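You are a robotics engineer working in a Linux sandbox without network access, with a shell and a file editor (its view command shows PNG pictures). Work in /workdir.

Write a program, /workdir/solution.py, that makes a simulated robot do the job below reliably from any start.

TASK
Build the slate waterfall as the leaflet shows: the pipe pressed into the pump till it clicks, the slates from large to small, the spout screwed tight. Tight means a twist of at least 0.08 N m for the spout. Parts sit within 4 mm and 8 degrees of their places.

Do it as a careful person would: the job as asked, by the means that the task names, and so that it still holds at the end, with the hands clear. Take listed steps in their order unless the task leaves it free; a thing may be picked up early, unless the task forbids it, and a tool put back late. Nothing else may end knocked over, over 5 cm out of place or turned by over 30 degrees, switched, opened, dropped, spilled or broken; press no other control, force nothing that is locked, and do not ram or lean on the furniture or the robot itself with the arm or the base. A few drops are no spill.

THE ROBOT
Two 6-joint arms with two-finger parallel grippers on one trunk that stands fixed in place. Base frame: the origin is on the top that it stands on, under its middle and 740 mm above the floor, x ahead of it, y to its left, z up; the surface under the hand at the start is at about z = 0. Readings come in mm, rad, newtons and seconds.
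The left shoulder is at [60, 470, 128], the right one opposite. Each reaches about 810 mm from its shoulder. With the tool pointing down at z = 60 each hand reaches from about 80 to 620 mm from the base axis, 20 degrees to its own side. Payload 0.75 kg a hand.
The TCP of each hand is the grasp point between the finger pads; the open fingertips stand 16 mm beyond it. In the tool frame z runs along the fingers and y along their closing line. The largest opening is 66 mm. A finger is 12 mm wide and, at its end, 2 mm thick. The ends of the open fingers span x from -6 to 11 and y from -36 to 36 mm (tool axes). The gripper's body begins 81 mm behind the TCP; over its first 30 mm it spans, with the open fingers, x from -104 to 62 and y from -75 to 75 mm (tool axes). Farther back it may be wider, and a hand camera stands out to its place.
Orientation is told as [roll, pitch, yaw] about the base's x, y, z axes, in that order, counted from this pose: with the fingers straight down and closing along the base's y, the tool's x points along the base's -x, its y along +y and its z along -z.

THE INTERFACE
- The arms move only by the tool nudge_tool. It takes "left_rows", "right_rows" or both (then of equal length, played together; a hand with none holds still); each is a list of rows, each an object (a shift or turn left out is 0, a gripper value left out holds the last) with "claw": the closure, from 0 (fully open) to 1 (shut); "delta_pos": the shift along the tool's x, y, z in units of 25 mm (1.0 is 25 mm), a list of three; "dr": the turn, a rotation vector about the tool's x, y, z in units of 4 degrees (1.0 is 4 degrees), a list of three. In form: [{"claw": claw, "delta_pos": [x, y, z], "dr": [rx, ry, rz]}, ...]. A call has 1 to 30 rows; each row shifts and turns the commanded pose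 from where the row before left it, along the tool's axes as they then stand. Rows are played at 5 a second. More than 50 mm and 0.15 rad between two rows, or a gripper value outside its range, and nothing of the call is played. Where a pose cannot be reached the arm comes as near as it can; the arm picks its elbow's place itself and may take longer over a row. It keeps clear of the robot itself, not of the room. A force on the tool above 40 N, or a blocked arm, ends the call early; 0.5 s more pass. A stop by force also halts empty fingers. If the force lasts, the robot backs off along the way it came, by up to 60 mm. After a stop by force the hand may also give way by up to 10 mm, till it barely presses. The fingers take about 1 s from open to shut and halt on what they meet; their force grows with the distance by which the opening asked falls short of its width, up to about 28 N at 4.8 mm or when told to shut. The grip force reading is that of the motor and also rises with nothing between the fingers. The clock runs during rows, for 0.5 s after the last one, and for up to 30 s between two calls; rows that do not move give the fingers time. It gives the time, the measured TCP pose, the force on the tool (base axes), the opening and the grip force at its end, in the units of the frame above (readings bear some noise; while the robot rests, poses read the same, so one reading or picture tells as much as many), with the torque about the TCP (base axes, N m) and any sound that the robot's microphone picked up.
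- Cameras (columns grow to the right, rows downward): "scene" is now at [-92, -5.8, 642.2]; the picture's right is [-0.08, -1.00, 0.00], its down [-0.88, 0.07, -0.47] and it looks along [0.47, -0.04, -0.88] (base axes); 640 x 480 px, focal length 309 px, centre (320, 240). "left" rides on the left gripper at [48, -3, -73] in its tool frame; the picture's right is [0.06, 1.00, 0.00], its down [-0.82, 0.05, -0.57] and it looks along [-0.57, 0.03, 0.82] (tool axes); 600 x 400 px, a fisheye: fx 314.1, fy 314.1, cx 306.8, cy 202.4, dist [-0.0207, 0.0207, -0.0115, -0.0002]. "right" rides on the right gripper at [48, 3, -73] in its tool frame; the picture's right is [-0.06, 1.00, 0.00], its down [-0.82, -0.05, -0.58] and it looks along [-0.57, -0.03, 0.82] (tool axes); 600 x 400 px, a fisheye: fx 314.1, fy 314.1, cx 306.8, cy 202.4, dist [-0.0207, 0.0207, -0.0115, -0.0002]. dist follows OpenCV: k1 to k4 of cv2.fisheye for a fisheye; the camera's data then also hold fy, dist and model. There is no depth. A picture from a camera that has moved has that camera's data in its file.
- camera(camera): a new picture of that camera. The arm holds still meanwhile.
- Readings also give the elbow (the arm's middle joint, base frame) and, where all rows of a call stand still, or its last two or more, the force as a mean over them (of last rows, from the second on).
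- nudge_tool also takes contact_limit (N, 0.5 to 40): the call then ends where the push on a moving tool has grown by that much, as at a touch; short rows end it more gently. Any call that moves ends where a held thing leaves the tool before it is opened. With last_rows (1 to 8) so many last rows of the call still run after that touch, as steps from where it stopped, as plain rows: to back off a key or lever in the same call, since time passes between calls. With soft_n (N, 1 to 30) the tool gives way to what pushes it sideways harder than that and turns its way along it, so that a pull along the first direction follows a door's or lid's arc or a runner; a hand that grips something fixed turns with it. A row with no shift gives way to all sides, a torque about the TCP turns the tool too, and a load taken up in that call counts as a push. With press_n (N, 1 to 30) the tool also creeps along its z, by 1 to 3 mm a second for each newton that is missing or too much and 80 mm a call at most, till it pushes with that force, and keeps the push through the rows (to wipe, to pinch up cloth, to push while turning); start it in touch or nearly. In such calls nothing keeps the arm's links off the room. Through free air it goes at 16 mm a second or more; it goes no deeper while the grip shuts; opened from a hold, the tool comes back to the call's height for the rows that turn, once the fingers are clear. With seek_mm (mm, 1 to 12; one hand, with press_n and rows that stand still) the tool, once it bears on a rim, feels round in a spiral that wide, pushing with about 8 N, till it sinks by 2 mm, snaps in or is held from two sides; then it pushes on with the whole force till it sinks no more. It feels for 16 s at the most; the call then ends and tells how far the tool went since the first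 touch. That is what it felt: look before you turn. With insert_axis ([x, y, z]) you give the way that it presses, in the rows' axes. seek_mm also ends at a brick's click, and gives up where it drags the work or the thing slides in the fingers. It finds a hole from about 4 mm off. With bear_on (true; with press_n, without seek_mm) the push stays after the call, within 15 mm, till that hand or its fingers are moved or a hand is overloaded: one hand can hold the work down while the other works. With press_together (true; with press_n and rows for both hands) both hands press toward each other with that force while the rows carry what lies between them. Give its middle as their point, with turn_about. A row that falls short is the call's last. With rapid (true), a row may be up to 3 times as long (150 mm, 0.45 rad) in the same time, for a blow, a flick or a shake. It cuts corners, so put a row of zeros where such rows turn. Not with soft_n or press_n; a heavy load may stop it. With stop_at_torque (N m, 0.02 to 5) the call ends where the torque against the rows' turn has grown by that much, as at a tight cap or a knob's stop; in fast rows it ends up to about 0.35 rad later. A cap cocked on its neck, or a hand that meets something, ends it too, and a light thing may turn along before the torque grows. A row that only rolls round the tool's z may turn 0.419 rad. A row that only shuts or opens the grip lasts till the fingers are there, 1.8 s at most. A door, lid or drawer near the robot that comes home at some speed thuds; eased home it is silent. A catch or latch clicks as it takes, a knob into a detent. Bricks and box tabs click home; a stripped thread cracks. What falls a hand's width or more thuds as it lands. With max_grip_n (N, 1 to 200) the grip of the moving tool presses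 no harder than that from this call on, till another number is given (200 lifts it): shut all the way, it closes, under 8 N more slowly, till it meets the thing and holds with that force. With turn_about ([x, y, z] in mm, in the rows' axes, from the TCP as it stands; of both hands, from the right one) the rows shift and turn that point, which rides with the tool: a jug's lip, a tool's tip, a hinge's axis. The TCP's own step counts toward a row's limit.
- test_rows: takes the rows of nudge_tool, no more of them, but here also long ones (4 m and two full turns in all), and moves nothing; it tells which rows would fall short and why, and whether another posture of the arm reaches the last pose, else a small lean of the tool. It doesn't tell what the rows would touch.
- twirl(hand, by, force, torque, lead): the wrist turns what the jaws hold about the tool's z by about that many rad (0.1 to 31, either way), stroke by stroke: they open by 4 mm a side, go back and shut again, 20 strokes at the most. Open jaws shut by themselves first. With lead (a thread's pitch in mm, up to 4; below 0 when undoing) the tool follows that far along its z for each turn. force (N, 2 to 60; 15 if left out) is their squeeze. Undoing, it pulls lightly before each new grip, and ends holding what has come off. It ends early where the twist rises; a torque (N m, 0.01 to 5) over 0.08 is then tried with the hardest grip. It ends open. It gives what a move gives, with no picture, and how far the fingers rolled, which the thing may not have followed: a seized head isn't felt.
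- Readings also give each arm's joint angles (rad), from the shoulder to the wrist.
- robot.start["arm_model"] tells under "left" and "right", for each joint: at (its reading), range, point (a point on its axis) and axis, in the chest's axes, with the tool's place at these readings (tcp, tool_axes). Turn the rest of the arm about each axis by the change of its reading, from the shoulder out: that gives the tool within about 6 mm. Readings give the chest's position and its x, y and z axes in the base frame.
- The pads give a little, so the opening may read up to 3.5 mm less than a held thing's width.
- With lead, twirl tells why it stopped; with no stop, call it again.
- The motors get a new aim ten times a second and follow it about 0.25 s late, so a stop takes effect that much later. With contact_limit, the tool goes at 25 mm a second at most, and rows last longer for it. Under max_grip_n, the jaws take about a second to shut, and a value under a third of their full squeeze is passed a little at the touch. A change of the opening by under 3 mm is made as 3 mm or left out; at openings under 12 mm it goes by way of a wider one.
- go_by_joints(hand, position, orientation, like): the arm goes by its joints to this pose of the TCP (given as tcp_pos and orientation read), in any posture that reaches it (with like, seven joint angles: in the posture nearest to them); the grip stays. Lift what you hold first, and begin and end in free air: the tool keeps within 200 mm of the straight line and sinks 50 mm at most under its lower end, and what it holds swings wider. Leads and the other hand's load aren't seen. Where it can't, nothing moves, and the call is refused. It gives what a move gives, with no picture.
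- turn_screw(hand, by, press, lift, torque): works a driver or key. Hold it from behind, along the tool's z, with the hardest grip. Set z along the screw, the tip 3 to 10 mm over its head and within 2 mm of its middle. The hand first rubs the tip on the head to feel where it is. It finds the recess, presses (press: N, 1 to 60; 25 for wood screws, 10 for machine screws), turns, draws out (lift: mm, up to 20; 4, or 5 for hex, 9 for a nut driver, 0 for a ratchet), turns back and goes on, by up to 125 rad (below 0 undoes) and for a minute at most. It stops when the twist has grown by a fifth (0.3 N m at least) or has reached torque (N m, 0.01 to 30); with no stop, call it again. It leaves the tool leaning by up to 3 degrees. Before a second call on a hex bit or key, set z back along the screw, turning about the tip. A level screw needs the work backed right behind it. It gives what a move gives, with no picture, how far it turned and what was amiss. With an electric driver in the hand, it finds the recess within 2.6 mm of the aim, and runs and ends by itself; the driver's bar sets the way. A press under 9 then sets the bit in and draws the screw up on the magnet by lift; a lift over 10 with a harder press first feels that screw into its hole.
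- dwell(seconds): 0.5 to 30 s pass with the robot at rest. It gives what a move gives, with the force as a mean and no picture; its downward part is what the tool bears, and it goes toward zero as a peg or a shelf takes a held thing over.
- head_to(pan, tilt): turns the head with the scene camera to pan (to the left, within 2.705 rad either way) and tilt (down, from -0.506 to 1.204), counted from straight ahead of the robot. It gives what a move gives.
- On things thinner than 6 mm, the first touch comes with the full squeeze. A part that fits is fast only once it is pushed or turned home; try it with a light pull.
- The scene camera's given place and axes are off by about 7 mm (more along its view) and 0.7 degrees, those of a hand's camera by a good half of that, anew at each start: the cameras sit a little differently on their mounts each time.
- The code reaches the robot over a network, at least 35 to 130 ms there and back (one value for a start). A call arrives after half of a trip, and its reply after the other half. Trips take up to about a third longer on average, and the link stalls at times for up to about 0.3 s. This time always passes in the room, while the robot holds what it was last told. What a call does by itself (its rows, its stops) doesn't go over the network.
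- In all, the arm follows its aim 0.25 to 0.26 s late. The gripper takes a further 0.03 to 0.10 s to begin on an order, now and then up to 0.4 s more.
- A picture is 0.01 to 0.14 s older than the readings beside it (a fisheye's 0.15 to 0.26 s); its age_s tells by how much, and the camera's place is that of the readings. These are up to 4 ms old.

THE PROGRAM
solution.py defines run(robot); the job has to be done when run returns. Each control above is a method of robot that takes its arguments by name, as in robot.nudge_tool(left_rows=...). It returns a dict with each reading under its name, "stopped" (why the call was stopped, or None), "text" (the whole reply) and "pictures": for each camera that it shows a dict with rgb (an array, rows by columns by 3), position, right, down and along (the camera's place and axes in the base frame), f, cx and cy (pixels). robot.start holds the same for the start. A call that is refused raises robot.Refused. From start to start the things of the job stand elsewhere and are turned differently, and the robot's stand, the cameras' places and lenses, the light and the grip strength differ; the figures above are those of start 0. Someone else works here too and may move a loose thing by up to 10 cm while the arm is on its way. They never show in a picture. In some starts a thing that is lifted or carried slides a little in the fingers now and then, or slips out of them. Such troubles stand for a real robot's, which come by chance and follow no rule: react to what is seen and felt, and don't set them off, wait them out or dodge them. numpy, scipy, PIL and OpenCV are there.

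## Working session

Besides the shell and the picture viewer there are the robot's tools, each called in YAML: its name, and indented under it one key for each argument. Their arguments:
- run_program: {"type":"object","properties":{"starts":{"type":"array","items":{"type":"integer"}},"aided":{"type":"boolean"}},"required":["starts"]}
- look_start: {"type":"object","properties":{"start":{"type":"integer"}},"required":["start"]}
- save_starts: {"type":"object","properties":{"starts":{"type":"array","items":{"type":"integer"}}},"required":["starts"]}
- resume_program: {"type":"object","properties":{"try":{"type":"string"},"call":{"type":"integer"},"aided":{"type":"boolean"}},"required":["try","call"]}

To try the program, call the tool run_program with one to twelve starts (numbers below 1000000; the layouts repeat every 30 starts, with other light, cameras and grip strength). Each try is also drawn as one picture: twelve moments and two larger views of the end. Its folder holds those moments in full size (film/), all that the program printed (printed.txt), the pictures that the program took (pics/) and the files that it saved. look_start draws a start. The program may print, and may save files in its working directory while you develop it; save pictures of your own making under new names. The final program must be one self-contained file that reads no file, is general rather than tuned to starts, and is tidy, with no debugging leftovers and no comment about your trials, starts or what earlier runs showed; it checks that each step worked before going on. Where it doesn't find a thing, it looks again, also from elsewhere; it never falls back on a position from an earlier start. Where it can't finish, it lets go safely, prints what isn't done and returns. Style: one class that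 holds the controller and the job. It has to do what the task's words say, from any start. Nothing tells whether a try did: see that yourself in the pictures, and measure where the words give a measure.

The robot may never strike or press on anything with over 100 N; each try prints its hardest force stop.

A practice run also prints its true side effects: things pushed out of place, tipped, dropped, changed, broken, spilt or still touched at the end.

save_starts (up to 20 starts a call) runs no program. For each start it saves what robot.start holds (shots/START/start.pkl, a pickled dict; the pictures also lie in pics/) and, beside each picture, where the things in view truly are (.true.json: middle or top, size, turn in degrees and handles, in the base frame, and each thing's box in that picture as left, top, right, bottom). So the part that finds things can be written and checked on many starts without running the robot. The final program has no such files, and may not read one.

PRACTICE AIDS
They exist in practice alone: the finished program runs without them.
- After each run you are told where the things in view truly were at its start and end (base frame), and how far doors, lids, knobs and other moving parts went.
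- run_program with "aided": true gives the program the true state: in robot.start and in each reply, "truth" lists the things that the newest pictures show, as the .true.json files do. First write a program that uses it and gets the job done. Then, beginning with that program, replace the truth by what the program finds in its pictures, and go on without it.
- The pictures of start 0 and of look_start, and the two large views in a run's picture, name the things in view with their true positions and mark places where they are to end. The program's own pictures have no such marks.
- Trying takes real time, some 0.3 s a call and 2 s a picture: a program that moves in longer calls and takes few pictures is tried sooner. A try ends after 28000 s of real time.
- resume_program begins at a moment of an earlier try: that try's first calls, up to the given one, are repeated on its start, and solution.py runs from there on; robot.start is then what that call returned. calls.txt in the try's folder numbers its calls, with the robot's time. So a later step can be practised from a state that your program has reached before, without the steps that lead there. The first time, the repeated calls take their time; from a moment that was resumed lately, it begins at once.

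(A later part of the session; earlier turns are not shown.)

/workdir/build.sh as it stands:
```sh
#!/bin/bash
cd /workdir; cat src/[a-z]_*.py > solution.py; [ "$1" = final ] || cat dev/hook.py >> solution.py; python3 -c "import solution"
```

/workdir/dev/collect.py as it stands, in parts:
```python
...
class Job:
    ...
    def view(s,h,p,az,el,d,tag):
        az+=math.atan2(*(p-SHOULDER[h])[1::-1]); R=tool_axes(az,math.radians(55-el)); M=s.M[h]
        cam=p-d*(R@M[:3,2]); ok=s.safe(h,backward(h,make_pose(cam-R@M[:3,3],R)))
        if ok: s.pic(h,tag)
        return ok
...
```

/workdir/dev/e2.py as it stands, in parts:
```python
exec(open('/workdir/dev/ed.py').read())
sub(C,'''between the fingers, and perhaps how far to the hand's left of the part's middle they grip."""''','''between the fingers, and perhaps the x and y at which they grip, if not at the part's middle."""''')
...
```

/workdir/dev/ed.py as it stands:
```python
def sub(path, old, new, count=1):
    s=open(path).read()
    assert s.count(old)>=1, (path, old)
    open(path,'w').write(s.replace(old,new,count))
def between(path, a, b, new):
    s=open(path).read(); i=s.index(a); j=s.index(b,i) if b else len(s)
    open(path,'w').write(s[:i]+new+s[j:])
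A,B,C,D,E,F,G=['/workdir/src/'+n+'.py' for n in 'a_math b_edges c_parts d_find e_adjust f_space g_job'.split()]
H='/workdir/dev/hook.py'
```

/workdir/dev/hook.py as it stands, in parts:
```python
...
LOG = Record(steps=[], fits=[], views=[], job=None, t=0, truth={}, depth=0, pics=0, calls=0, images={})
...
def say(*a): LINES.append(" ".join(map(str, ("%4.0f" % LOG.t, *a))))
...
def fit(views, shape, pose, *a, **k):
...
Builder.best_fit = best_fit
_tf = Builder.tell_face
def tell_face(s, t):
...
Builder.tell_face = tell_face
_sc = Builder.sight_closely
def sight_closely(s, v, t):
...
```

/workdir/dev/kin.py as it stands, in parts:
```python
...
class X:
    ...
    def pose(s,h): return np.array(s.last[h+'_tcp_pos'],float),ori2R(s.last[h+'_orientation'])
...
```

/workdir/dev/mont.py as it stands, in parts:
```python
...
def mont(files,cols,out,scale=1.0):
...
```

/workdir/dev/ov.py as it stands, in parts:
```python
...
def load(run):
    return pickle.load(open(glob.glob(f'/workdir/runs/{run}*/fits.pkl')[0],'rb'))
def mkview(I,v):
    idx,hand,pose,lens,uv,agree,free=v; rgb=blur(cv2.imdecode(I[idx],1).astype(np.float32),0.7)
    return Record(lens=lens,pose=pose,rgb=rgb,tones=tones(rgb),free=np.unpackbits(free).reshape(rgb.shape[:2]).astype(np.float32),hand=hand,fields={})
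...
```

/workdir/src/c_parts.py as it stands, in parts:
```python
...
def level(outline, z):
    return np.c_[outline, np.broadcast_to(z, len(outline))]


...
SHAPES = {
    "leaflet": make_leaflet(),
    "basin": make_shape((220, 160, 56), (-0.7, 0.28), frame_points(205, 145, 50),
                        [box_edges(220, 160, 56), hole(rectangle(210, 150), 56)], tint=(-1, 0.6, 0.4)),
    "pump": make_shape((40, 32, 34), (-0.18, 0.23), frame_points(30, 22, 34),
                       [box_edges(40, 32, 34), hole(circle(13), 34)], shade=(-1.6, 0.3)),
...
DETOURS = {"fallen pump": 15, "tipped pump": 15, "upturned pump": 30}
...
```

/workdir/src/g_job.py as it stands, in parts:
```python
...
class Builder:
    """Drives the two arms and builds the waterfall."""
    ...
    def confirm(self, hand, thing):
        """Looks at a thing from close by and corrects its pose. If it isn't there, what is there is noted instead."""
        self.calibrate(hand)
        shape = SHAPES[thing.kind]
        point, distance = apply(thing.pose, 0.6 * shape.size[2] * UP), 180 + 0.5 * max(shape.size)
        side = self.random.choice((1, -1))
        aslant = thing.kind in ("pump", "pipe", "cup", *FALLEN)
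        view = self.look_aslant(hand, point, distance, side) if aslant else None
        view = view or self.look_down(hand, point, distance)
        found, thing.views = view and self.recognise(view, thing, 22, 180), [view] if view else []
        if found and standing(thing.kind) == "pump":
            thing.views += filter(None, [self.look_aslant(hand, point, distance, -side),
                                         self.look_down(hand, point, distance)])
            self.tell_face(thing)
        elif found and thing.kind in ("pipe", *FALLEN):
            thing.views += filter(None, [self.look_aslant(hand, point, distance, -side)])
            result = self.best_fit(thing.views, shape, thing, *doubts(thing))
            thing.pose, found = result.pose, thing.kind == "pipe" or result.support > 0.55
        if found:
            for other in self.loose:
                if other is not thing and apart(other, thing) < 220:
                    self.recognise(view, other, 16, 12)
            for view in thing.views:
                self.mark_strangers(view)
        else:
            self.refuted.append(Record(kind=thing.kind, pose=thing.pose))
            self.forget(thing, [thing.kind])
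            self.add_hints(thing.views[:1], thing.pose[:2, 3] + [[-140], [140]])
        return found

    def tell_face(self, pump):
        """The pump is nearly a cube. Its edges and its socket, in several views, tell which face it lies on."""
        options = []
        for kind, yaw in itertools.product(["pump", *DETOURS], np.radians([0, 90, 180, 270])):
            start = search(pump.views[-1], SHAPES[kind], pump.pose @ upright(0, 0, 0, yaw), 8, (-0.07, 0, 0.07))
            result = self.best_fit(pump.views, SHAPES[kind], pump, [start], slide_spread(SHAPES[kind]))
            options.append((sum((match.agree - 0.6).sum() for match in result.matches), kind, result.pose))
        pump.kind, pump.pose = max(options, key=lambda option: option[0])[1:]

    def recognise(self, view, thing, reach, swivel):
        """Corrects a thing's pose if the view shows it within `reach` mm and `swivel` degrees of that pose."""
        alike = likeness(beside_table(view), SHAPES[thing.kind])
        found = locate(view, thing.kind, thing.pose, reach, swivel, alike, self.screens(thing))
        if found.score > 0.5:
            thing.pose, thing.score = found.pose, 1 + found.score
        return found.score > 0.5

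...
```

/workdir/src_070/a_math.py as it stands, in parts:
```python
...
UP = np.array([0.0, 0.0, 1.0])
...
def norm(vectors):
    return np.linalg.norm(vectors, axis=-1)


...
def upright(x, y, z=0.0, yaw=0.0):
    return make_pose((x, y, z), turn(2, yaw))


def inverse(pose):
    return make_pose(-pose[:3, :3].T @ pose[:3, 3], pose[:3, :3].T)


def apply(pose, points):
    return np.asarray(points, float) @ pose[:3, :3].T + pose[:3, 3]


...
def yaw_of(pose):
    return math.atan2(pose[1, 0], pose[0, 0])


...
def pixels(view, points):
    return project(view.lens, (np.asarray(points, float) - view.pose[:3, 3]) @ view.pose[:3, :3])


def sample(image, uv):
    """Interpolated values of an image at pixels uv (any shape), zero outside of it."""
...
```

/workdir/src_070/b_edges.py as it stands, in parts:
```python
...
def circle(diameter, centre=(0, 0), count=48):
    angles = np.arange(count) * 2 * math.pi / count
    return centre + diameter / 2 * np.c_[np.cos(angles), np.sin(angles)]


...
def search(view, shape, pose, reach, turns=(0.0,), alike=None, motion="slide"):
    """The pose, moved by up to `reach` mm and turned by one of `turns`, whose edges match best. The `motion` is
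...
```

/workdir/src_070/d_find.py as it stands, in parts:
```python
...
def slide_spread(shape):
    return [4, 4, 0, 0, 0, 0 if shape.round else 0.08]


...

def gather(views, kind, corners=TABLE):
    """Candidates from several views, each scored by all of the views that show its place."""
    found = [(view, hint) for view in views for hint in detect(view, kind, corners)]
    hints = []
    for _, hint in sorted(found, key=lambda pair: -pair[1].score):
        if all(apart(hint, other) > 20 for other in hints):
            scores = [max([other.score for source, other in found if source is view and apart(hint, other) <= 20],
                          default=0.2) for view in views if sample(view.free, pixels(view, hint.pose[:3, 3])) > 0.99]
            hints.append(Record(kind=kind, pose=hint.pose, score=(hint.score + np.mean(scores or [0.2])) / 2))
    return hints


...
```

```bash
cd /workdir; grep -v "steps\|check_guide" runs/073_start305/log.txt | cut -c1-215
```

```text
 166 survey -> leaflets [array([537.4, 108.4]), array([ 533.7, -799.5]), array([ 368.6, 1025.4])] deck(428,461)1.83 pipe(281,442)1.74 largest(291,-192)0.98 jacket(86,135)0.97 large(136,46)0.95 small(76,-318)0.94 sma
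 197 face fallen pump 3 views fal/103#6:40 fal/-78#8:37 upt/-167#15:29 upt/13#13:29 pum/-167#3:-15 fal/14#5:-15
 197 confirm -> True left fallen pump (442.6 14.0 0.0 y102.6 t0.0) 1.64 #19 true cordless pump [442.0, 13.0, 16.0] y-168
 255 calibrated right [0.35, 0.39, 0.27, 0.36, 0.27, 0.35, 0.56, 0.32, 0.3] [-0.2 -0.1  0.1  1.4 -0.7  1.2] [0.6 0.1 1.3]
 270 face fallen pump 3 views fal/102#63:57 upt/13#70:34 upt/-167#72:34 fal/-77#61:16 pum/-167#60:13 pum/13#58:12
 270 confirm -> True right fallen pump (442.5 14.5 0.0 y102.2 t0.0) 1.87 #75 true cordless pump [442.0, 13.0, 16.0] y-168
 270 pick fallen pump right lean -38 w 40 cost 3.4 from (442.5 14.5 0.0 y102.2 t0.0) to (150.0 -75.0 0.0 y180.0 t0.0)
 282 closely fallen pump joint #76 0.09 alone #79 0.78 ALONE moved [1.5 1.7 0. ] [0.  0.  1.7]
 295 check_hold -> #80 sup 0.88 moved [-1.3  0.9 -0. ] [ 0.  -0.9  0.1] at (439.5 14.8 96.4 y104.3 t0.6) w39.5
 295 pick -> width 39.5
 295 put_down (150.0 -75.0 0.0 y180.0 t0.0)
 303 check_hold -> #85 sup 0.90 moved [-0.4  0.1 -0.7] [ 0.1 -0.2 -0.1] at (150.1 -77.2 96.7 y179.8 t0.4) w39.5
 309 lower -> CONTACT 20:1.0,-0.3,-1.6|0 12:0.4,-1.1,-1.5|1 6:0.4,-1.0,-0.6|0 2:-0.2,0.5,0.7|4 -1:-0.2,0.6,3.7|8
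 331 face fallen pump 3 views fal/-180#91:30 upt/-90#100:17 upt/90#102:16 fal/-1#93:9 upt/0#101:-5 upt/-180#99:-5
 331 confirm -> True right fallen pump (150.2 -73.5 0.0 y-179.9 t0.0) 1.86 #105 true cordless pump [148.0, -74.0, 16.0] y-90
 331 pick fallen pump right lean -38 w 40 cost 7.8 from (150.2 -73.5 0.0 y-179.9 t0.0) to (150.0 -75.0 0.0 y180.0 t0.0)
 343 closely fallen pump joint #107 0.00 alone #109 0.01  moved [0. 0. 0.] [0. 0. 0.]
 343 TROUBLE in pick the fallen pump isn't where it was
 343 recover 
 357 confirm -> False right fallen pump (150.2 -73.5 0.0 y-179.9 t0.0) 1.86 #110
 373 face fallen pump 3 views fal/177#118:37 upt/-95#127:13 upt/85#125:13 pum/86#113:7 fal/-5#116:5 pum/-94#115:3
 373 confirm -> True right fallen pump (156.9 -162.7 0.0 y177.3 t0.0) 1.86 #131 true cordless pump [154.0, -163.0, 16.0] y-94
 373 pick fallen pump right lean -38 w 40 cost 3.5 from (156.9 -162.7 0.0 y177.3 t0.0) to (150.0 -75.0 0.0 y-90.0 t0.0)
 383 closely fallen pump joint #133 0.43 alone #135 0.80 ALONE moved [ 0.5 -2.1 -0. ] [ 0.   0.  -1.7]
 396 check_hold -> #136 sup 0.86 moved [ 0.7 -0.4  0.2] [0.3 0.5 0.1] at (156.6 -159.9 100.1 y175.6 t0.4) w39.5
 396 pick -> width 39.5
 396 put_down (150.0 -75.0 0.0 y-90.0 t0.0)
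 404 check_hold -> #137 sup 0.83 moved [-0.  0.  0.] [ 0. -0.  0.] at (150.9 -73.6 98.6 y-90.0 t0.9) w39.5
 410 lower -> CONTACT 20:0.4,-1.5,-2.0|1 12:0.9,-0.7,-2.2|1 6:1.3,1.0,-0.1|1 2:-0.1,0.3,0.0|1 -1:-0.2,0.2,1.7|4 -4:-0.3,0.4,4.6|10
 434 face pump 3 views pum/-90#139:76 pum/90#141:74 upt/-90#151:50 upt/90#153:50 upt/-0#152:-11 upt/180#154:-11
 434 confirm -> True right pump (151.5 -75.0 0.0 y-90.0 t0.0) 1.97 #156 true cordless pump [149.0, -76.0, 17.0] y-91
 434 pick pump right lean -38 w 32 cost 3.2 from (151.5 -75.0 0.0 y-90.0 t0.0) to (100.0 -125.0 0.0 y-135.0 t0.0)
 444 closely pump joint #158 0.80 alone #159 0.79  moved [ 0.2 -0.   0.6] [ 0.   0.  -0.1]
 457 check_hold -> #161 sup 0.90 moved [-2.2  0.8  2.1] [-0.3  1.9  0.4] at (153.6 -71.8 102.8 y-89.5 t2.4) w31.5
 457 pick -> width 31.5
 457 put_down (100.0 -125.0 0.0 y-135.0 t0.0)
 466 check_hold -> #166 sup 0.87 moved [-0.1 -0.1 -0.9] [-0.3 -3.   0.3] at (99.4 -126.7 95.7 y-134.8 t3.8) w31.5
 472 lower -> CONTACT 20:0.1,-1.9,-1.3|1 12:0.5,-1.6,-1.3|1 6:0.3,-0.9,-2.0|2 2:0.2,-0.5,-0.3|5 -1:0.5,0.8,2.7|11
 494 face tipped pump 3 views tip/-134#176:57 tip/45#178:29 tip/136#179:12 fal/137#175:-3 tip/-45#177:-4 upt/-134#180:-9
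 494 confirm -> True right tipped pump (103.0 -122.8 0.0 y-134.2 t0.0) 1.87 #187 true cordless pump [100.0, -123.0, 20.0] y-136
 523 face tipped pump 3 views tip/-135#199:36 tip/-45#200:10 tip/45#197:8 tip/135#198:7 upt/46#201:-11 upt/-134#203:-12
 523 confirm -> True left tipped pump (101.7 -122.5 0.0 y-135.0 t0.0) 1.53 #208 true cordless pump [100.0, -123.0, 20.0] y-136
 523 pick tipped pump left lean -44 w 32 cost 2.5 from (101.7 -122.5 0.0 y-135.0 t0.0) to (150.0 -75.0 0.0 y45.0 t0.0)
 535 closely tipped pump joint #209 0.72 alone #212 0.84 ALONE moved [ 0.   1.3 -0.2] [ 0.   0.  -0.3]
 548 check_hold -> #213 sup 0.90 moved [ 0.4  0.8 -0.5] [-0.1 -0.7 -0. ] at (103.3 -123.1 95.8 y-135.4 t0.3) w31.5
 548 pick -> width 31.5
 548 put_down (150.0 -75.0 0.0 y45.0 t0.0)
 560 check_hold -> #218 sup 0.79 moved [-1.   0.1 -0. ] [ 0.4  0.7 -0.5] at (149.8 -73.7 95.5 y44.6 t0.7) w31.5
 566 lower -> CONTACT 20:0.9,1.2,-2.0|2 12:0.2,1.9,-2.8|1 6:1.8,-0.5,-0.4|2 2:-0.0,-0.3,-1.2|1 -1:-0.2,-0.5,0.9|4 -4:-0.2,-0.8,3.9|7
 570 install ======== pump
 598 face upturned pump 3 views upt/-134#234:37 upt/46#232:37 fal/135#225:13 fal/45#224:-1 tip/47#228:-12 tip/137#229:-20
 598 confirm -> True right upturned pump (151.8 -75.8 0.0 y-133.9 t0.0) 1.82 #237 true cordless pump [149.0, -76.0, 17.0] y-135
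 598 plan_relay -> right lean -38 w 32 cost 17.2 from (151.8 -75.8 0.0 y-133.9 t0.0) to (75.0 -200.0 0.0 y0.0 t0.0)
 598 pick upturned pump right lean -38 w 32 cost 17.2 from (151.8 -75.8 0.0 y-133.9 t0.0) to (75.0 -200.0 0.0 y0.0 t0.0)
 644 closely upturned pump joint #238 0.55 alone #240 0.92 ALONE moved [-0.4 -2.4 -0.2] [ 0.   0.  -0.9]
 657 check_hold -> #242 sup 0.88 moved [ 0.9 -0.8 -0.5] [0.2 0.3 0.2] at (150.0 -72.6 96.2 y-134.4 t0.3) w31.5
 657 pick -> width 31.5
 657 put_down (75.0 -200.0 0.0 y0.0 t0.0)
 670 check_hold -> #247 sup 0.88 moved [-0.6 -0.1 -2.4] [ 0.  -0.8  0. ] at (74.4 -200.9 97.0 y0.2 t0.5) w31.5
 676 lower -> CONTACT 20:-1.3,-1.0,-0.6|2 12:-0.8,-0.2,-0.5|2 6:-0.9,-0.9,-0.6|1 2:-0.7,0.5,-0.1|2 -1:-0.0,1.0,2.9|10
 699 face tipped pump 3 views tip/90#257:24 tip/1#260:23 tip/-180#258:16 tip/-89#259:-17 upt/-179#262:-21 upt/1#264:-21
 699 confirm -> True right tipped pump (78.0 -197.5 0.0 y90.3 t0.0) 1.70 #267 true cordless pump [74.0, -198.0, 20.0] y-180
 699 plan_relay -> right lean -38 w 32 cost 4.1 from (78.0 -197.5 0.0 y90.3 t0.0) to (150.0 -75.0 0.0 y180.0 t0.0)
 699 pick tipped pump right lean -38 w 32 cost 4.1 from (78.0 -197.5 0.0 y90.3 t0.0) to (150.0 -75.0 0.0 y180.0 t0.0)
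 719 closely tipped pump joint #269 0.52 alone #270 0.64 ALONE moved [-0.7 -0.3  0.2] [ 0.   0.  -0.7]
 732 check_hold -> #272 sup 0.78 moved [ 0.4  0.4 -0.9] [ 0.3 -0.3 -0.6] at (78.8 -197.4 99.5 y89.1 t0.5) w33.6
 732 pick -> width 33.6
 732 put_down (150.0 -75.0 0.0 y180.0 t0.0)
 740 check_hold -> #273 sup 0.81 moved [-0. -0.  0.] [-0.  0.  0.] at (151.2 -73.0 98.1 y-179.8 t0.6) w33.6
 747 lower -> CONTACT 20:0.8,-0.3,-2.0|0 12:0.7,-0.1,-0.4|1 6:0.5,-0.1,-0.3|1 2:0.3,-0.3,-1.3|1 -1:-0.0,0.2,1.1|3 -4:-0.1,0.4,4.1|8
 770 face upturned pump 3 views upt/-180#287:30 upt/0#289:29 fal/90#282:28 upt/-90#288:-5 upt/90#290:-5 pum/-0#277:-9
 770 confirm -> True right upturned pump (152.6 -75.2 0.0 y-179.8 t0.0) 1.80 #292 true cordless pump [150.0, -75.0, 16.0] y0
 770 plan_relay -> right lean -44 w 32 cost 16.7 from (152.6 -75.2 0.0 y0.2 t0.0) to (75.0 -200.0 0.0 y0.0 t0.0)
 770 pick upturned pump right lean -44 w 32 cost 16.7 from (152.6 -75.2 0.0 y0.2 t0.0) to (75.0 -200.0 0.0 y0.0 t0.0)
 809 closely upturned pump joint #293 0.81 alone #295 0.86  moved [ 0.1  0.  -0.2] [ 0.   0.  -0.2]
 822 check_hold -> #297 sup 0.85 moved [-0.  -0.5  0.8] [-0.   0.3 -0.2] at (153.2 -75.4 100.0 y-0.2 t0.1) w33.4
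 822 pick -> width 33.4
 822 put_down (75.0 -200.0 0.0 y0.0 t0.0)
 830 check_hold -> #302 sup 0.83 moved [-0.7 -0.3  0.4] [ 0.2  0.4 -0.2] at (74.1 -201.4 98.9 y-0.2 t0.7) w33.4
 836 lower -> CONTACT 20:-0.3,-1.5,-2.0|1 12:-0.2,-0.2,-0.6|0 6:-0.1,-0.1,0.1|1 2:-0.7,0.5,0.5|6 -1:0.2,1.2,3.2|12
 860 face tipped pump 3 views tip/90#312:24 tip/-179#313:2 tip/-3#315:-6 upt/91#316:-19 upt/-89#318:-19 tip/-91#314:-21
 860 confirm -> True right tipped pump (79.1 -198.1 0.0 y89.6 t0.0) 1.84 #322 true cordless pump [76.0, -199.0, 20.0] y-90
 860 plan_relay -> right lean -38 w 32 cost 3.9 from (79.1 -198.1 0.0 y89.6 t0.0) to (150.0 -75.0 0.0 y180.0 t0.0)
 860 pick tipped pump right lean -38 w 32 cost 3.9 from (79.1 -198.1 0.0 y89.6 t0.0) to (150.0 -75.0 0.0 y180.0 t0.0)
 871 closely tipped pump joint #324 0.75 alone #326 0.78  moved [-0.1  0.   0.5] [0.  0.  0.5]
 884 check_hold -> #327 sup 0.84 moved [ 0.3 -0.4 -0. ] [0.3 0.2 0.7] at (81.2 -197.0 101.0 y91.1 t0.4) w31.5
 884 pick -> width 31.5
 884 put_down (150.0 -75.0 0.0 y180.0 t0.0)
 893 check_hold -> #332 sup 0.86 moved [-0.4 -0.1  0.1] [0.1 0.3 0.1] at (152.1 -72.6 99.1 y180.0 t1.1) w31.5
 900 lower -> CONTACT 20:0.2,-0.5,-0.6|1 12:0.6,-0.1,-1.3|0 6:1.0,-0.1,-0.9|2 2:0.1,-0.8,-0.7|0 -1:-0.3,1.0,1.9|3 -4:0.0,1.5,4.9|9
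 924 face pump 3 views pum/-0#336:61 pum/180#334:60 upt/180#346:47 upt/-0#348:47 fal/91#341:5 fal/-90#339:-3
 924 confirm -> True right pump (151.2 -74.5 0.0 y-0.4 t0.0) 1.97 #351 true cordless pump [149.0, -75.0, 17.0] y0
 957 face pump 3 views pum/-0#353:55 pum/180#355:54 upt/180#367:52 upt/-0#365:51 fal/-90#360:-2 upt/91#366:-12
 957 confirm -> True left pump (149.9 -74.4 0.0 y-0.1 t0.0) 1.94 #370 true cordless pump [149.0, -75.0, 17.0] y0
 957 pick pump left lean 18 w 32 cost 1.5 from (149.9 -74.4 0.0 y-0.1 t0.0) to (316.7 134.8 6.0 y-84.8 t0.0)
 967 closely pump joint #372 0.63 alone #374 0.95 ALONE moved [ 0.6 -0.9 -1.1] [ 0.  0. -0.]
 980 check_hold -> #375 sup 0.83 moved [ 0.2 -0.9  0.3] [-0.3  0.1 -0.1] at (149.2 -74.1 94.2 y-0.5 t0.5) w31.5
 980 pick -> width 31.5
 980 place left
 987 check_hold -> #376 sup 0.89 moved [ 0. -0. -0.] [ 0.  0. -0.] at (316.1 136.7 97.2 y-84.6 t0.4) w31.5
 990 check_hold -> #377 sup 0.90 moved [ 0. -0.  0.] [ 0. -0. -0.] at (315.6 136.7 41.4 y-85.0 t0.5) w31.5
 994 lower -> 36:-0.9,1.7,-1.0|1 30:-0.4,1.1,-1.0|2 25:-0.2,-0.1,-0.3|1 21:-0.7,-0.3,-0.4|1 18:0.0,0.4,-1.7|1
1000 lower -> CONTACT 4:-0.0,-0.6,2.0|4 1:0.2,-0.7,4.7|15
1000 insert -> True rel (0.8 0.2 -0.3 y-0.1 t0.4)
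1015 measure -> pump seen True #385 sup 0.86 rel (-0.1 -0.4 5.9 y-179.9 t0.4)
1015 inspect -> left basin (316.6 134.9 0.0 y95.1 t0.0) true waterfall basin [316.0, 134.0, 28.0] y-85
1015 review -> None
1015 install ======== jacket
1020 confirm -> True left jacket (76.4 139.2 0.0 y58.7 t0.0) 1.95 #387 true filter jacket [75.0, 139.0, 13.0] y-122
1020 pick jacket left lean 18 w 50 cost 1.3 from (76.4 139.2 0.0 y-121.3 t0.0) to (316.9 134.7 12.0 y-84.9 t0.0)
1027 closely jacket joint #388 0.99 alone #390 0.98  moved [ 0.   0.7 -0.6] [ 0.  0. -0.]
1041 check_hold -> #392 sup 0.85 moved [ 0.1 -0.4  0.7] [ 0.1 -0.3 -0.5] at (73.5 142.5 100.3 y-122.3 t0.2) w49.6
1041 pick -> width 49.6
1041 place left
1046 check_hold -> #393 sup 0.87 moved [-0.  0. -0.] [0. 0. 0.] at (317.7 137.5 99.3 y-84.9 t0.3) w49.6
1049 check_hold -> #394 sup 0.90 moved [-0.  0. -0.] [ 0. -0. -0.] at (316.1 135.0 69.0 y-85.0 t0.2) w49.6
1053 lower -> 64:0.1,0.0,-0.7|2 58:0.4,0.2,-0.7|2 53:-0.4,-0.3,-0.2|2 49:-0.1,0.9,0.3|2 46:-0.8,0.7,-0.6|1
1060 lower -> CONTACT 28:-0.5,0.5,-0.4|2 23:-0.4,0.2,-0.1|2 18:-0.6,0.4,0.1|2 13:0.8,0.1,-0.3|2 10:1.0,-0.2,2.0|6 7:1.4,-1.1,4.8|10
1060 insert -> True rel (1.2 1.3 -0.2 y-0.2 t0.3)
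1075 measure -> pump seen True #402 sup 0.66 rel (-0.4 -0.5 5.8 y-179.3 t0.7)
1075 measure -> jacket seen True #403 sup 0.98 rel (-1.3 -1.4 12.2 y-179.9 t0.6)
1075 inspect -> left basin (316.8 134.8 -0.1 y95.0 t0.0) true waterfall basin [316.0, 134.0, 28.0] y-85
1075 review -> None
1075 recover 
```

```bash
cd /workdir/dev; python3 ov.py 073_start305 6 258 282 353
```

```text
(no output)
```

View /workdir/view/a.png

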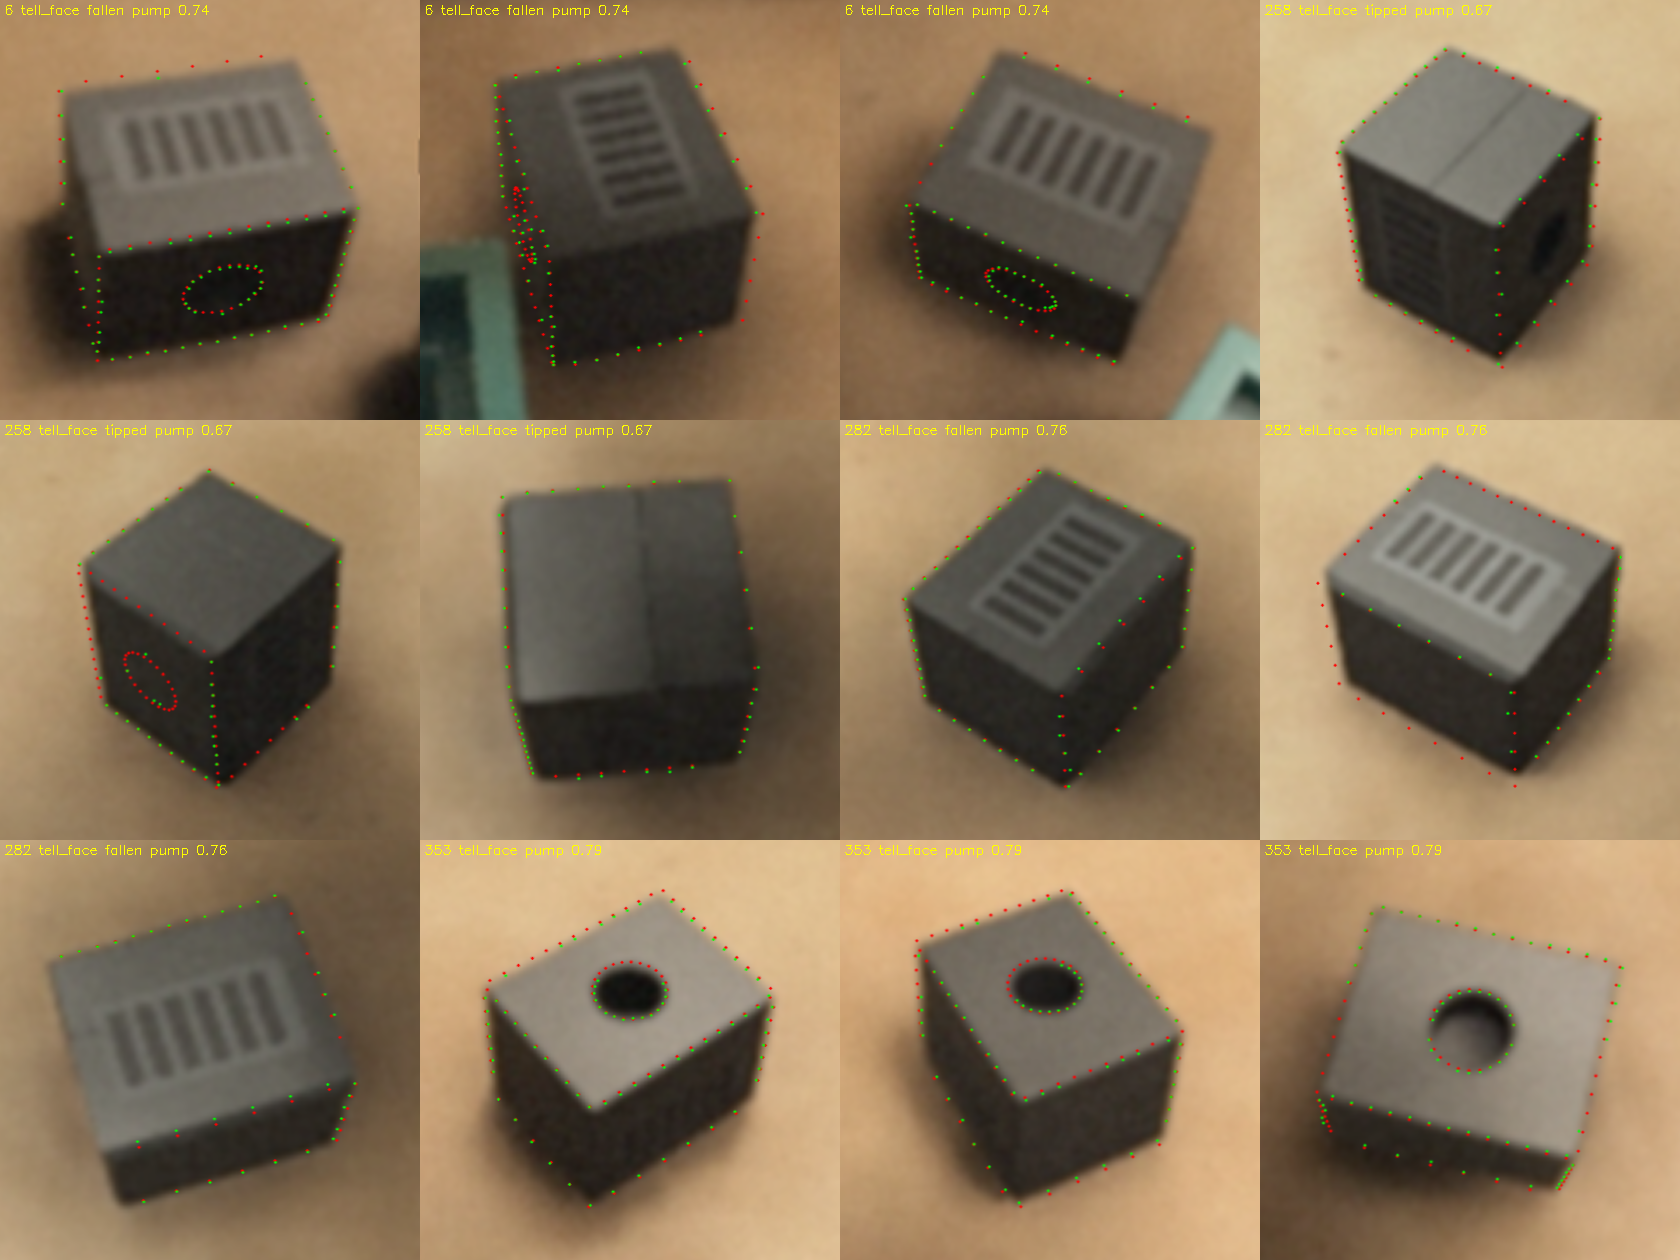

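```bash
cd /workdir/dev; cat > pump2.py <<'EOF'
from ov import *
F,I=load('073_start305')
cases={6:('fal',102),63:('fal',102),91:('fal',180),118:('fal',177),139:('pum',-90),176:('tip',-134),199:('tip',-135),234:('upt',-134),258:('tip',180),282:('fal',90),312:('tip',90),336:('pum',0),353:('pum',0)}
def socket(view,pose):
    facing=apply(inverse(pose),view.pose[:3,3])-34*UP; facing=facing[2]/norm(facing)
    uv=pixels(view,apply(pose,np.array([level(circle(d,count=16),34) for d in (5,9,19,23)])))
    if facing<0.25 or sample(view.free,uv).min()<0.99: return 0.0
    b=np.log(sample(view.rgb,uv).mean((1,2))+5)
    return float(b[2:].mean()-b[:2].mean())
for n,(tk,ty) in cases.items():
    f=F[n]; V=[mkview(I,v) for v in f['views']]; opts=[]
    for k,yaw in itertools.product(['pump',*DETOURS],np.radians([0,90,180,270])):
        sh=SHAPES[k]; start=f['pose']@upright(0,0,0,yaw); R=[]
        for v in V:
            st=search(v,sh,start,8,(-.07,0,.07))
            R.append(fit([v],sh,st,[3,3,1.5,0.01,0.01,0.05],(4,3,2,2)))
        so=[socket(v,r.pose@sh.lay) for v,r in zip(V,R)]
        opts.append((np.mean([r.support for r in R])+0.5*sum(np.clip(x-0.15,-0.15,0.3) for x in so if x),k[:3],math.degrees(yaw_of(start)),np.mean([r.support for r in R]),np.round(so,2).tolist()))
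    opts.sort(key=lambda o:-o[0])
    print(n,tk,ty,' | '.join('%.2f %s/%.0f s%.2f %s'%o for o in opts[:5]))
EOF
python3 pump2.py
```

```text
6 fal 102 0.89 fal/103 s0.78 [0.19, 0.0, 0.33] | 0.87 fal/-77 s0.87 [0.0, 0.0, 0.0] | 0.81 upt/13 s0.81 [0.0, 0.0, 0.0] | 0.80 upt/-167 s0.80 [0.0, 0.0, 0.0] | 0.64 tip/103 s0.54 [0.26, 0.0, 0.24]
63 fal 102 0.94 fal/102 s0.94 [0.0, 0.0, 0.0] | 0.85 upt/-168 s0.85 [0.0, 0.0, 0.0] | 0.85 upt/12 s0.85 [0.0, 0.0, 0.0] | 0.80 tip/-78 s0.58 [0.0, 0.48, 0.29] | 0.72 tip/102 s0.72 [0.0, 0.0, 0.0]
91 fal 180 1.06 fal/-180 s0.91 [0.0, 0.45, 0.0] | 0.96 upt/-90 s0.96 [0.0, 0.0, 0.0] | 0.96 upt/90 s0.96 [0.0, 0.0, 0.0] | 0.81 fal/0 s0.86 [0.05, 0.0, 0.0] | 0.72 tip/-180 s0.60 [0.0, 0.4, 0.0]
118 fal 177 1.00 fal/177 s0.92 [0.31, 0.0, 0.0] | 0.92 upt/-93 s0.92 [0.0, 0.0, 0.0] | 0.92 upt/87 s0.92 [0.0, 0.0, 0.0] | 0.85 fal/-3 s0.85 [0.0, 0.0, 0.0] | 0.75 tip/177 s0.63 [0.41, 0.0, 0.0]
139 pum -90 1.41 pum/90 s0.96 [1.35, 2.01, 1.17] | 1.40 pum/-90 s0.95 [1.35, 2.01, 1.17] | 0.96 upt/-90 s0.96 [0.0, 0.0, 0.0] | 0.96 upt/90 s0.96 [0.0, 0.0, 0.0] | 0.79 pum/0 s0.44 [1.35, 2.01, 0.26]
176 tip -134 1.07 tip/-134 s0.92 [0.0, 0.46, 0.0] | 0.94 tip/46 s0.94 [0.0, 0.0, 0.0] | 0.81 tip/136 s0.81 [0.0, 0.0, 0.0] | 0.71 fal/136 s0.71 [0.0, 0.0, 0.0] | 0.69 fal/-134 s0.68 [0.0, 0.17, 0.0]
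199 tip -135 0.91 tip/-135 s0.91 [0.0, 0.0, 0.0] | 0.67 tip/-45 s0.67 [0.0, 0.0, 0.0] | 0.64 fal/-45 s0.64 [0.0, 0.0, 0.0] | 0.59 upt/-135 s0.59 [0.0, 0.0, 0.0] | 0.59 upt/45 s0.59 [0.0, 0.0, 0.0]
234 upt -134 0.86 upt/-134 s0.86 [0.0, 0.0, 0.0] | 0.86 upt/46 s0.86 [0.0, 0.0, 0.0] | 0.81 fal/136 s0.81 [0.0, 0.0, 0.0] | 0.69 tip/46 s0.69 [0.0, 0.0, 0.0] | 0.68 tip/136 s0.68 [0.0, 0.0, 0.0]
258 tip 180 1.08 tip/0 s0.93 [0.62, 0.0, 0.0] | 0.77 tip/-180 s0.85 [0.0, -0.02, 0.0] | 0.74 tip/90 s0.74 [0.0, 0.0, 0.0] | 0.74 fal/0 s0.59 [0.58, 0.0, 0.0] | 0.64 fal/90 s0.64 [0.0, 0.0, 0.0]
282 fal 90 0.94 upt/-180 s0.94 [0.0, 0.0, 0.0] | 0.94 upt/0 s0.94 [0.0, 0.0, 0.0] | 0.93 fal/90 s0.93 [0.0, 0.0, 0.0] | 0.68 upt/90 s0.68 [0.0, 0.0, 0.0] | 0.67 pum/-180 s0.76 [0.1, 0.07, 0.1]
312 tip 90 0.89 tip/90 s0.89 [0.0, 0.0, 0.0] | 0.63 tip/-0 s0.68 [0.06, 0.0, 0.0] | 0.62 fal/90 s0.62 [0.0, 0.0, 0.0] | 0.60 tip/180 s0.65 [0.0, 0.04, 0.0] | 0.55 upt/90 s0.55 [0.0, 0.0, 0.0]
336 pum 0 1.41 pum/-0 s0.96 [1.35, 1.98, 1.16] | 1.41 pum/180 s0.96 [1.35, 1.98, 1.16] | 0.96 upt/-0 s0.96 [0.0, 0.0, 0.0] | 0.96 upt/180 s0.96 [0.0, 0.0, 0.0] | 0.84 fal/90 s0.84 [0.0, 0.0, 0.0]
353 pum 0 1.34 pum/180 s0.89 [2.11, 1.5, 1.0] | 1.34 pum/-0 s0.89 [2.11, 1.5, 1.0] | 0.91 upt/-0 s0.91 [0.0, 0.0, 0.0] | 0.90 upt/180 s0.90 [0.0, 0.0, 0.0] | 0.83 pum/90 s0.38 [2.02, 1.48, 0.94]
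```

```bash
cd /workdir/dev; cat > pump3.py <<'EOF'
from ov import *
ims=[]
for run in sorted(glob.glob('/workdir/runs/07[02]_*/fits.pkl')):
    F,I=pickle.load(open(run,'rb'))
    for f in F:
        if f['kind']=='pump' and f['who']=='measure' and f['support']>.8:
            for v in f['views']:
                V=mkview(I,v); eye=apply(inverse(f['pose']),V.pose[:3,3]); s=np.sign(eye[1])
                if abs(eye[1])>.4*norm(eye):
                    x,z=np.meshgrid(np.arange(-20,20,.25),np.arange(34,0,-.25))
                    im=sample(V.rgb,pixels(V,apply(f['pose'],np.stack([x,0*x+16*s,z],-1))))
                    im=np.uint8(np.clip(im/np.median(im)*110,0,255)); cv2.putText(im,run[18:-9][-3:]+' %+d'%s,(2,12),0,.4,(0,255,255)); ims.append(im)
            break
mont(ims,8,'/workdir/view/a.png')
EOF
python3 pump3.py
```

```text
(no output)
```

View /workdir/view/a.png

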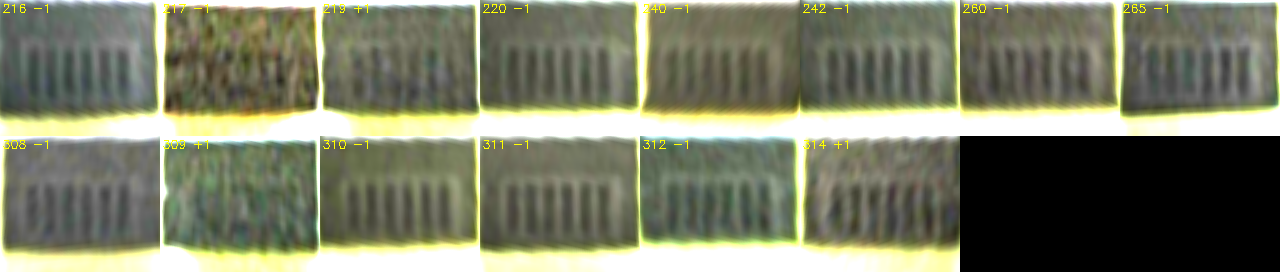

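```bash
cd /workdir; cat > /tmp/e3.py <<'EOF'
exec(open('/workdir/dev/ed.py').read())
sub(D, "def gather(views", '''def pump_markings(view, pose):
    """How much speaks for (above 0) or against the pump's dark socket, and a striped side on top, at this pose."""
    def shades(points):
        uv = pixels(view, apply(pose, points))
        return np.log(sample(view.rgb, uv).mean(-1) + 5) if sample(view.free, uv).min() > 0.99 else None

    sight, evidence = apply(inverse(pose), view.pose[:3, 3]) - 34 * UP, 0.0
    rings = shades(np.array([level(circle(diameter, count=16), 34) for diameter in (5, 9, 19, 23)]))
    if rings is not None and sight[2] > 0.25 * norm(sight):
        evidence += np.clip(rings[2:].mean() - rings[:2].mean() - 0.15, -0.15, 0.4)
    stripes = shades(np.array([[(x, 16 * pose[2, 1], z) for x in np.linspace(-12, 12, 23)] for z in (12, 15, 18)]))
    if stripes is not None and abs(pose[2, 1]) > 0.9:
        evidence += np.clip(2 * np.abs(stripes.mean(0)[2:] - stripes.mean(0)[:-2]).mean() - 0.1, -0.1, 0.1)
    return evidence


def tell_face(views, pose, screens):
    """The pump is nearly a cube. Its edges and markings tell which face it lies on; gives that kind and its pose."""
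    options = []
    for kind, yaw in itertools.product(["pump", *DETOURS], np.radians([0, 90, 180, 270])):
        shape, start, merit = SHAPES[kind], pose @ upright(0, 0, 0, yaw), 0
        for view in views:
            result = fit([view], shape, search(view, shape, start, 8, (-0.07, 0, 0.07)), [3, 3, 1.5, 0.01, 0.01, 0.05],
                         screens=screens)
            merit += result.support + 1.5 * pump_markings(view, result.pose @ shape.lay)
        options.append((merit, kind, upright(*result.pose[:2, 3], 0, yaw_of(result.pose))))
    _, kind, pose = max(options, key=lambda option: option[0])
    return kind, fit(views, SHAPES[kind], pose, slide_spread(SHAPES[kind]), (6, 4, 3, 2, 2), screens).pose


def gather(views''')
between(G, "    def tell_face(self, pump):", "    def recognise(self", "")
sub(G, "            self.tell_face(thing)\n", "            thing.kind, thing.pose = tell_face(thing.views, thing.pose, self.screens(thing))\n")
between(H, "_tf = Builder.tell_face", "_sc = Builder.sight_closely", '''_tf, _pm = tell_face, pump_markings
def tell_face(views, pose, screens):
    global pump_markings
    ev = []; n = len(LOG.fits)
    def pump_markings(v, p): ev.append(_pm(v, p)); return ev[-1]
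    r = _tf(views, pose, screens); pump_markings = _pm; m = len(views); Fs = LOG.fits[n:]
    sc = sorted(((sum(Fs[i + j]["support"] + 1.5 * ev[i + j] for j in range(m)), i) for i in range(0, len(ev), m)), reverse=True)
    say("face", r[0], m, "views", " ".join("%s/%.0f#%d:%.2f" % (Fs[i]["kind"][:3], math.degrees(yaw_of(Fs[i]["pose"])), n + i, v) for v, i in sc[:5]))
    return r
''')
EOF
python3 /tmp/e3.py; ./build.sh; cd dev; cat lib.py | head -20; cat > pump2.py <<'EOF'
from ov import *
import lib
F,I=load('073_start305')
cases={6:('fal',102),63:('fal',102),91:('fal',180),118:('fal',177),139:('pum',-90),176:('tip',-134),199:('tip',-135),234:('upt',-134),258:('tip',0),282:('fal',90),312:('tip',90),336:('pum',0),353:('pum',0)}
for n,(tk,ty) in cases.items():
    f=F[n]; V=[mkview(I,v) for v in f['views']]; opts=[]
    for k,yaw in itertools.product(['pump',*DETOURS],np.radians([0,90,180,270])):
        sh=SHAPES[k]; start=f['pose']@upright(0,0,0,yaw); R=[]
        for v in V:
            st=search(v,sh,start,8,(-.07,0,.07))
            R.append(fit([v],sh,st,[3,3,1.5,0.01,0.01,0.05]))
        so=[pump_markings(v,r.pose@sh.lay) for v,r in zip(V,R)]
        opts.append((sum(r.support for r in R)+1.5*sum(so),k[:3],math.degrees(yaw_of(start)),np.mean([r.support for r in R]),np.round(so,2).tolist()))
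    opts.sort(key=lambda o:-o[0]); k,p=tell_face(V,f['pose'],[])
    print(n,tk,ty,k,round(math.degrees(yaw_of(p))),' | '.join('%.2f %s/%.0f s%.2f %s'%o for o in opts[:4]))
EOF
python3 pump2.py
```

```text
import glob,pickle,sys
sys.path.insert(0,'/workdir/dev')
from mont import mont
for _f in sorted(glob.glob('/workdir/src/[a-z]_*.py')): exec(compile(open(_f).read(),_f,'exec'))
np.set_printoptions(precision=2,suppress=True,linewidth=170)
def truth_of(L):
    T={}
    for l in L:
        for t in l.get('truth',[]): T[(t['name'],tuple(t['centre']))]=t
    return list(T.values())
def tpose(t): return upright(t['centre'][0],t['centre'][1],t['foot_top_z'][0],math.radians(t['yaw']))
def draw(view,items,scale=1,crop=None):
    im=cv2.resize(np.uint8(np.clip(view.rgb[:,:,::-1]*(0.6+0.4*view.free[...,None]),0,255)),None,fx=scale,fy=scale,interpolation=cv2.INTER_CUBIC)
    for shape,pose,col in items:
        for u,v in visible_edges(view,shape,pose)[1]:
            if abs(u)<2000 and abs(v)<2000: cv2.circle(im,(int(((u+.5)*scale-.5)*16),int(((v+.5)*scale-.5)*16)),10,col,-1,cv2.LINE_AA,4)
    if crop is not None:
        c,r=crop; im=cv2.getRectSubPix(im,(int(2*r*scale),int(2*r*scale)),(float(c[0]*scale),float(c[1]*scale)))
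    return np.ascontiguousarray(im[::-1,::-1]) if view.lens.dist is not None else im
def read_pose(r,h):
6 fal 102 fallen pump 103 3.13 fal/103 s0.78 [0.14000000059604645, 0.10000000149011612, 0.2800000011920929] | 3.06 fal/-77 s0.87 [0.10000000149011612, 0.10000000149011612, 0.10000000149011612] | 2.42 upt/-167 s0.81 [0.0, 0.0, 0.0] | 2.42 upt/13 s0.81 [0.0, 0.0, 0.0]
63 fal 102 fallen pump 102 3.26 fal/102 s0.94 [0.10000000149011612, 0.10000000149011612, 0.10000000149011612] | 2.54 upt/-168 s0.85 [0.0, 0.0, 0.0] | 2.54 upt/12 s0.85 [0.0, 0.0, 0.0] | 2.44 fal/-78 s0.81 [0.10000000149011612, -0.05000000074505806, -0.03999999910593033]
91 fal 180 fallen pump -180 3.65 fal/-180 s0.91 [0.10000000149011612, 0.4000000059604645, 0.10000000149011612] | 2.87 upt/-90 s0.96 [0.0, 0.0, 0.0] | 2.87 upt/90 s0.96 [0.0, 0.0, 0.0] | 2.87 fal/0 s0.86 [-0.009999999776482582, 0.10000000149011612, 0.10000000149011612]
118 fal 177 fallen pump 177 3.47 fal/177 s0.92 [0.2800000011920929, 0.10000000149011612, 0.10000000149011612] | 3.05 fal/-3 s0.87 [0.10000000149011612, 0.10000000149011612, 0.10000000149011612] | 2.75 upt/-93 s0.92 [0.0, 0.0, 0.0] | 2.75 upt/87 s0.92 [0.0, 0.0, 0.0]
139 pum -90 pump -90 4.67 pum/-90 s0.96 [0.4000000059604645, 0.4000000059604645, 0.4000000059604645] | 4.66 pum/90 s0.95 [0.4000000059604645, 0.4000000059604645, 0.4000000059604645] | 2.89 upt/-90 s0.96 [0.0, 0.0, 0.0] | 2.89 upt/90 s0.96 [0.0, 0.0, 0.0]
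176 tip -134 tipped pump -134 3.26 tip/-134 s0.93 [0.0, 0.31, 0.0] | 2.84 tip/46 s0.95 [0.0, 0.0, 0.0] | 2.41 tip/136 s0.80 [0.0, 0.0, 0.0] | 2.01 fal/46 s0.77 [-0.07999999821186066, -0.05999999865889549, -0.05999999865889549]
199 tip -135 tipped pump -135 2.74 tip/-135 s0.91 [0.0, 0.0, 0.0] | 2.02 tip/-45 s0.67 [0.0, 0.0, 0.0] | 1.88 upt/-135 s0.63 [0.0, 0.0, 0.0] | 1.88 upt/45 s0.63 [0.0, 0.0, 0.0]
234 upt -134 upturned pump -134 2.67 upt/-134 s0.89 [0.0, 0.0, 0.0] | 2.67 upt/46 s0.89 [0.0, 0.0, 0.0] | 2.53 fal/136 s0.88 [-0.07000000029802322, -0.07999999821186066, 0.07000000029802322] | 2.07 tip/46 s0.69 [0.0, 0.0, 0.0]
258 tip 0 tipped pump 1 3.42 tip/0 s0.94 [0.4, 0.0, 0.0] | 2.33 tip/-180 s0.85 [0.0, -0.15, 0.0] | 2.20 tip/90 s0.73 [0.0, 0.0, 0.0] | 2.10 fal/0 s0.59 [0.33000001311302185, -0.07000000029802322, -0.05000000074505806]
282 fal 90 fallen pump 90 3.21 fal/90 s0.92 [0.10000000149011612, 0.10000000149011612, 0.10000000149011612] | 2.81 upt/-180 s0.94 [0.0, 0.0, 0.0] | 2.81 upt/0 s0.94 [0.0, 0.0, 0.0] | 2.08 upt/90 s0.69 [0.0, 0.0, 0.0]
312 tip 90 tipped pump 90 2.67 tip/90 s0.89 [0.0, 0.0, 0.0] | 1.96 tip/-0 s0.69 [-0.09, 0.0, 0.0] | 1.77 tip/180 s0.64 [0.0, -0.11, 0.0] | 1.62 upt/90 s0.54 [0.0, 0.0, 0.0]
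336 pum 0 pump 0 4.68 pum/-0 s0.96 [0.4000000059604645, 0.4000000059604645, 0.4000000059604645] | 4.66 pum/180 s0.95 [0.4000000059604645, 0.4000000059604645, 0.4000000059604645] | 3.06 pum/90 s0.42 [0.4000000059604645, 0.4000000059604645, 0.4000000059604645] | 3.05 pum/-90 s0.42 [0.4000000059604645, 0.4000000059604645, 0.4000000059604645]
353 pum 0 pump 0 4.46 pum/-0 s0.89 [0.4000000059604645, 0.4000000059604645, 0.4000000059604645] | 4.45 pum/180 s0.88 [0.4000000059604645, 0.4000000059604645, 0.4000000059604645] | 2.89 pum/90 s0.36 [0.4000000059604645, 0.4000000059604645, 0.4000000059604645] | 2.69 upt/-0 s0.90 [0.0, 0.0, 0.0]
```

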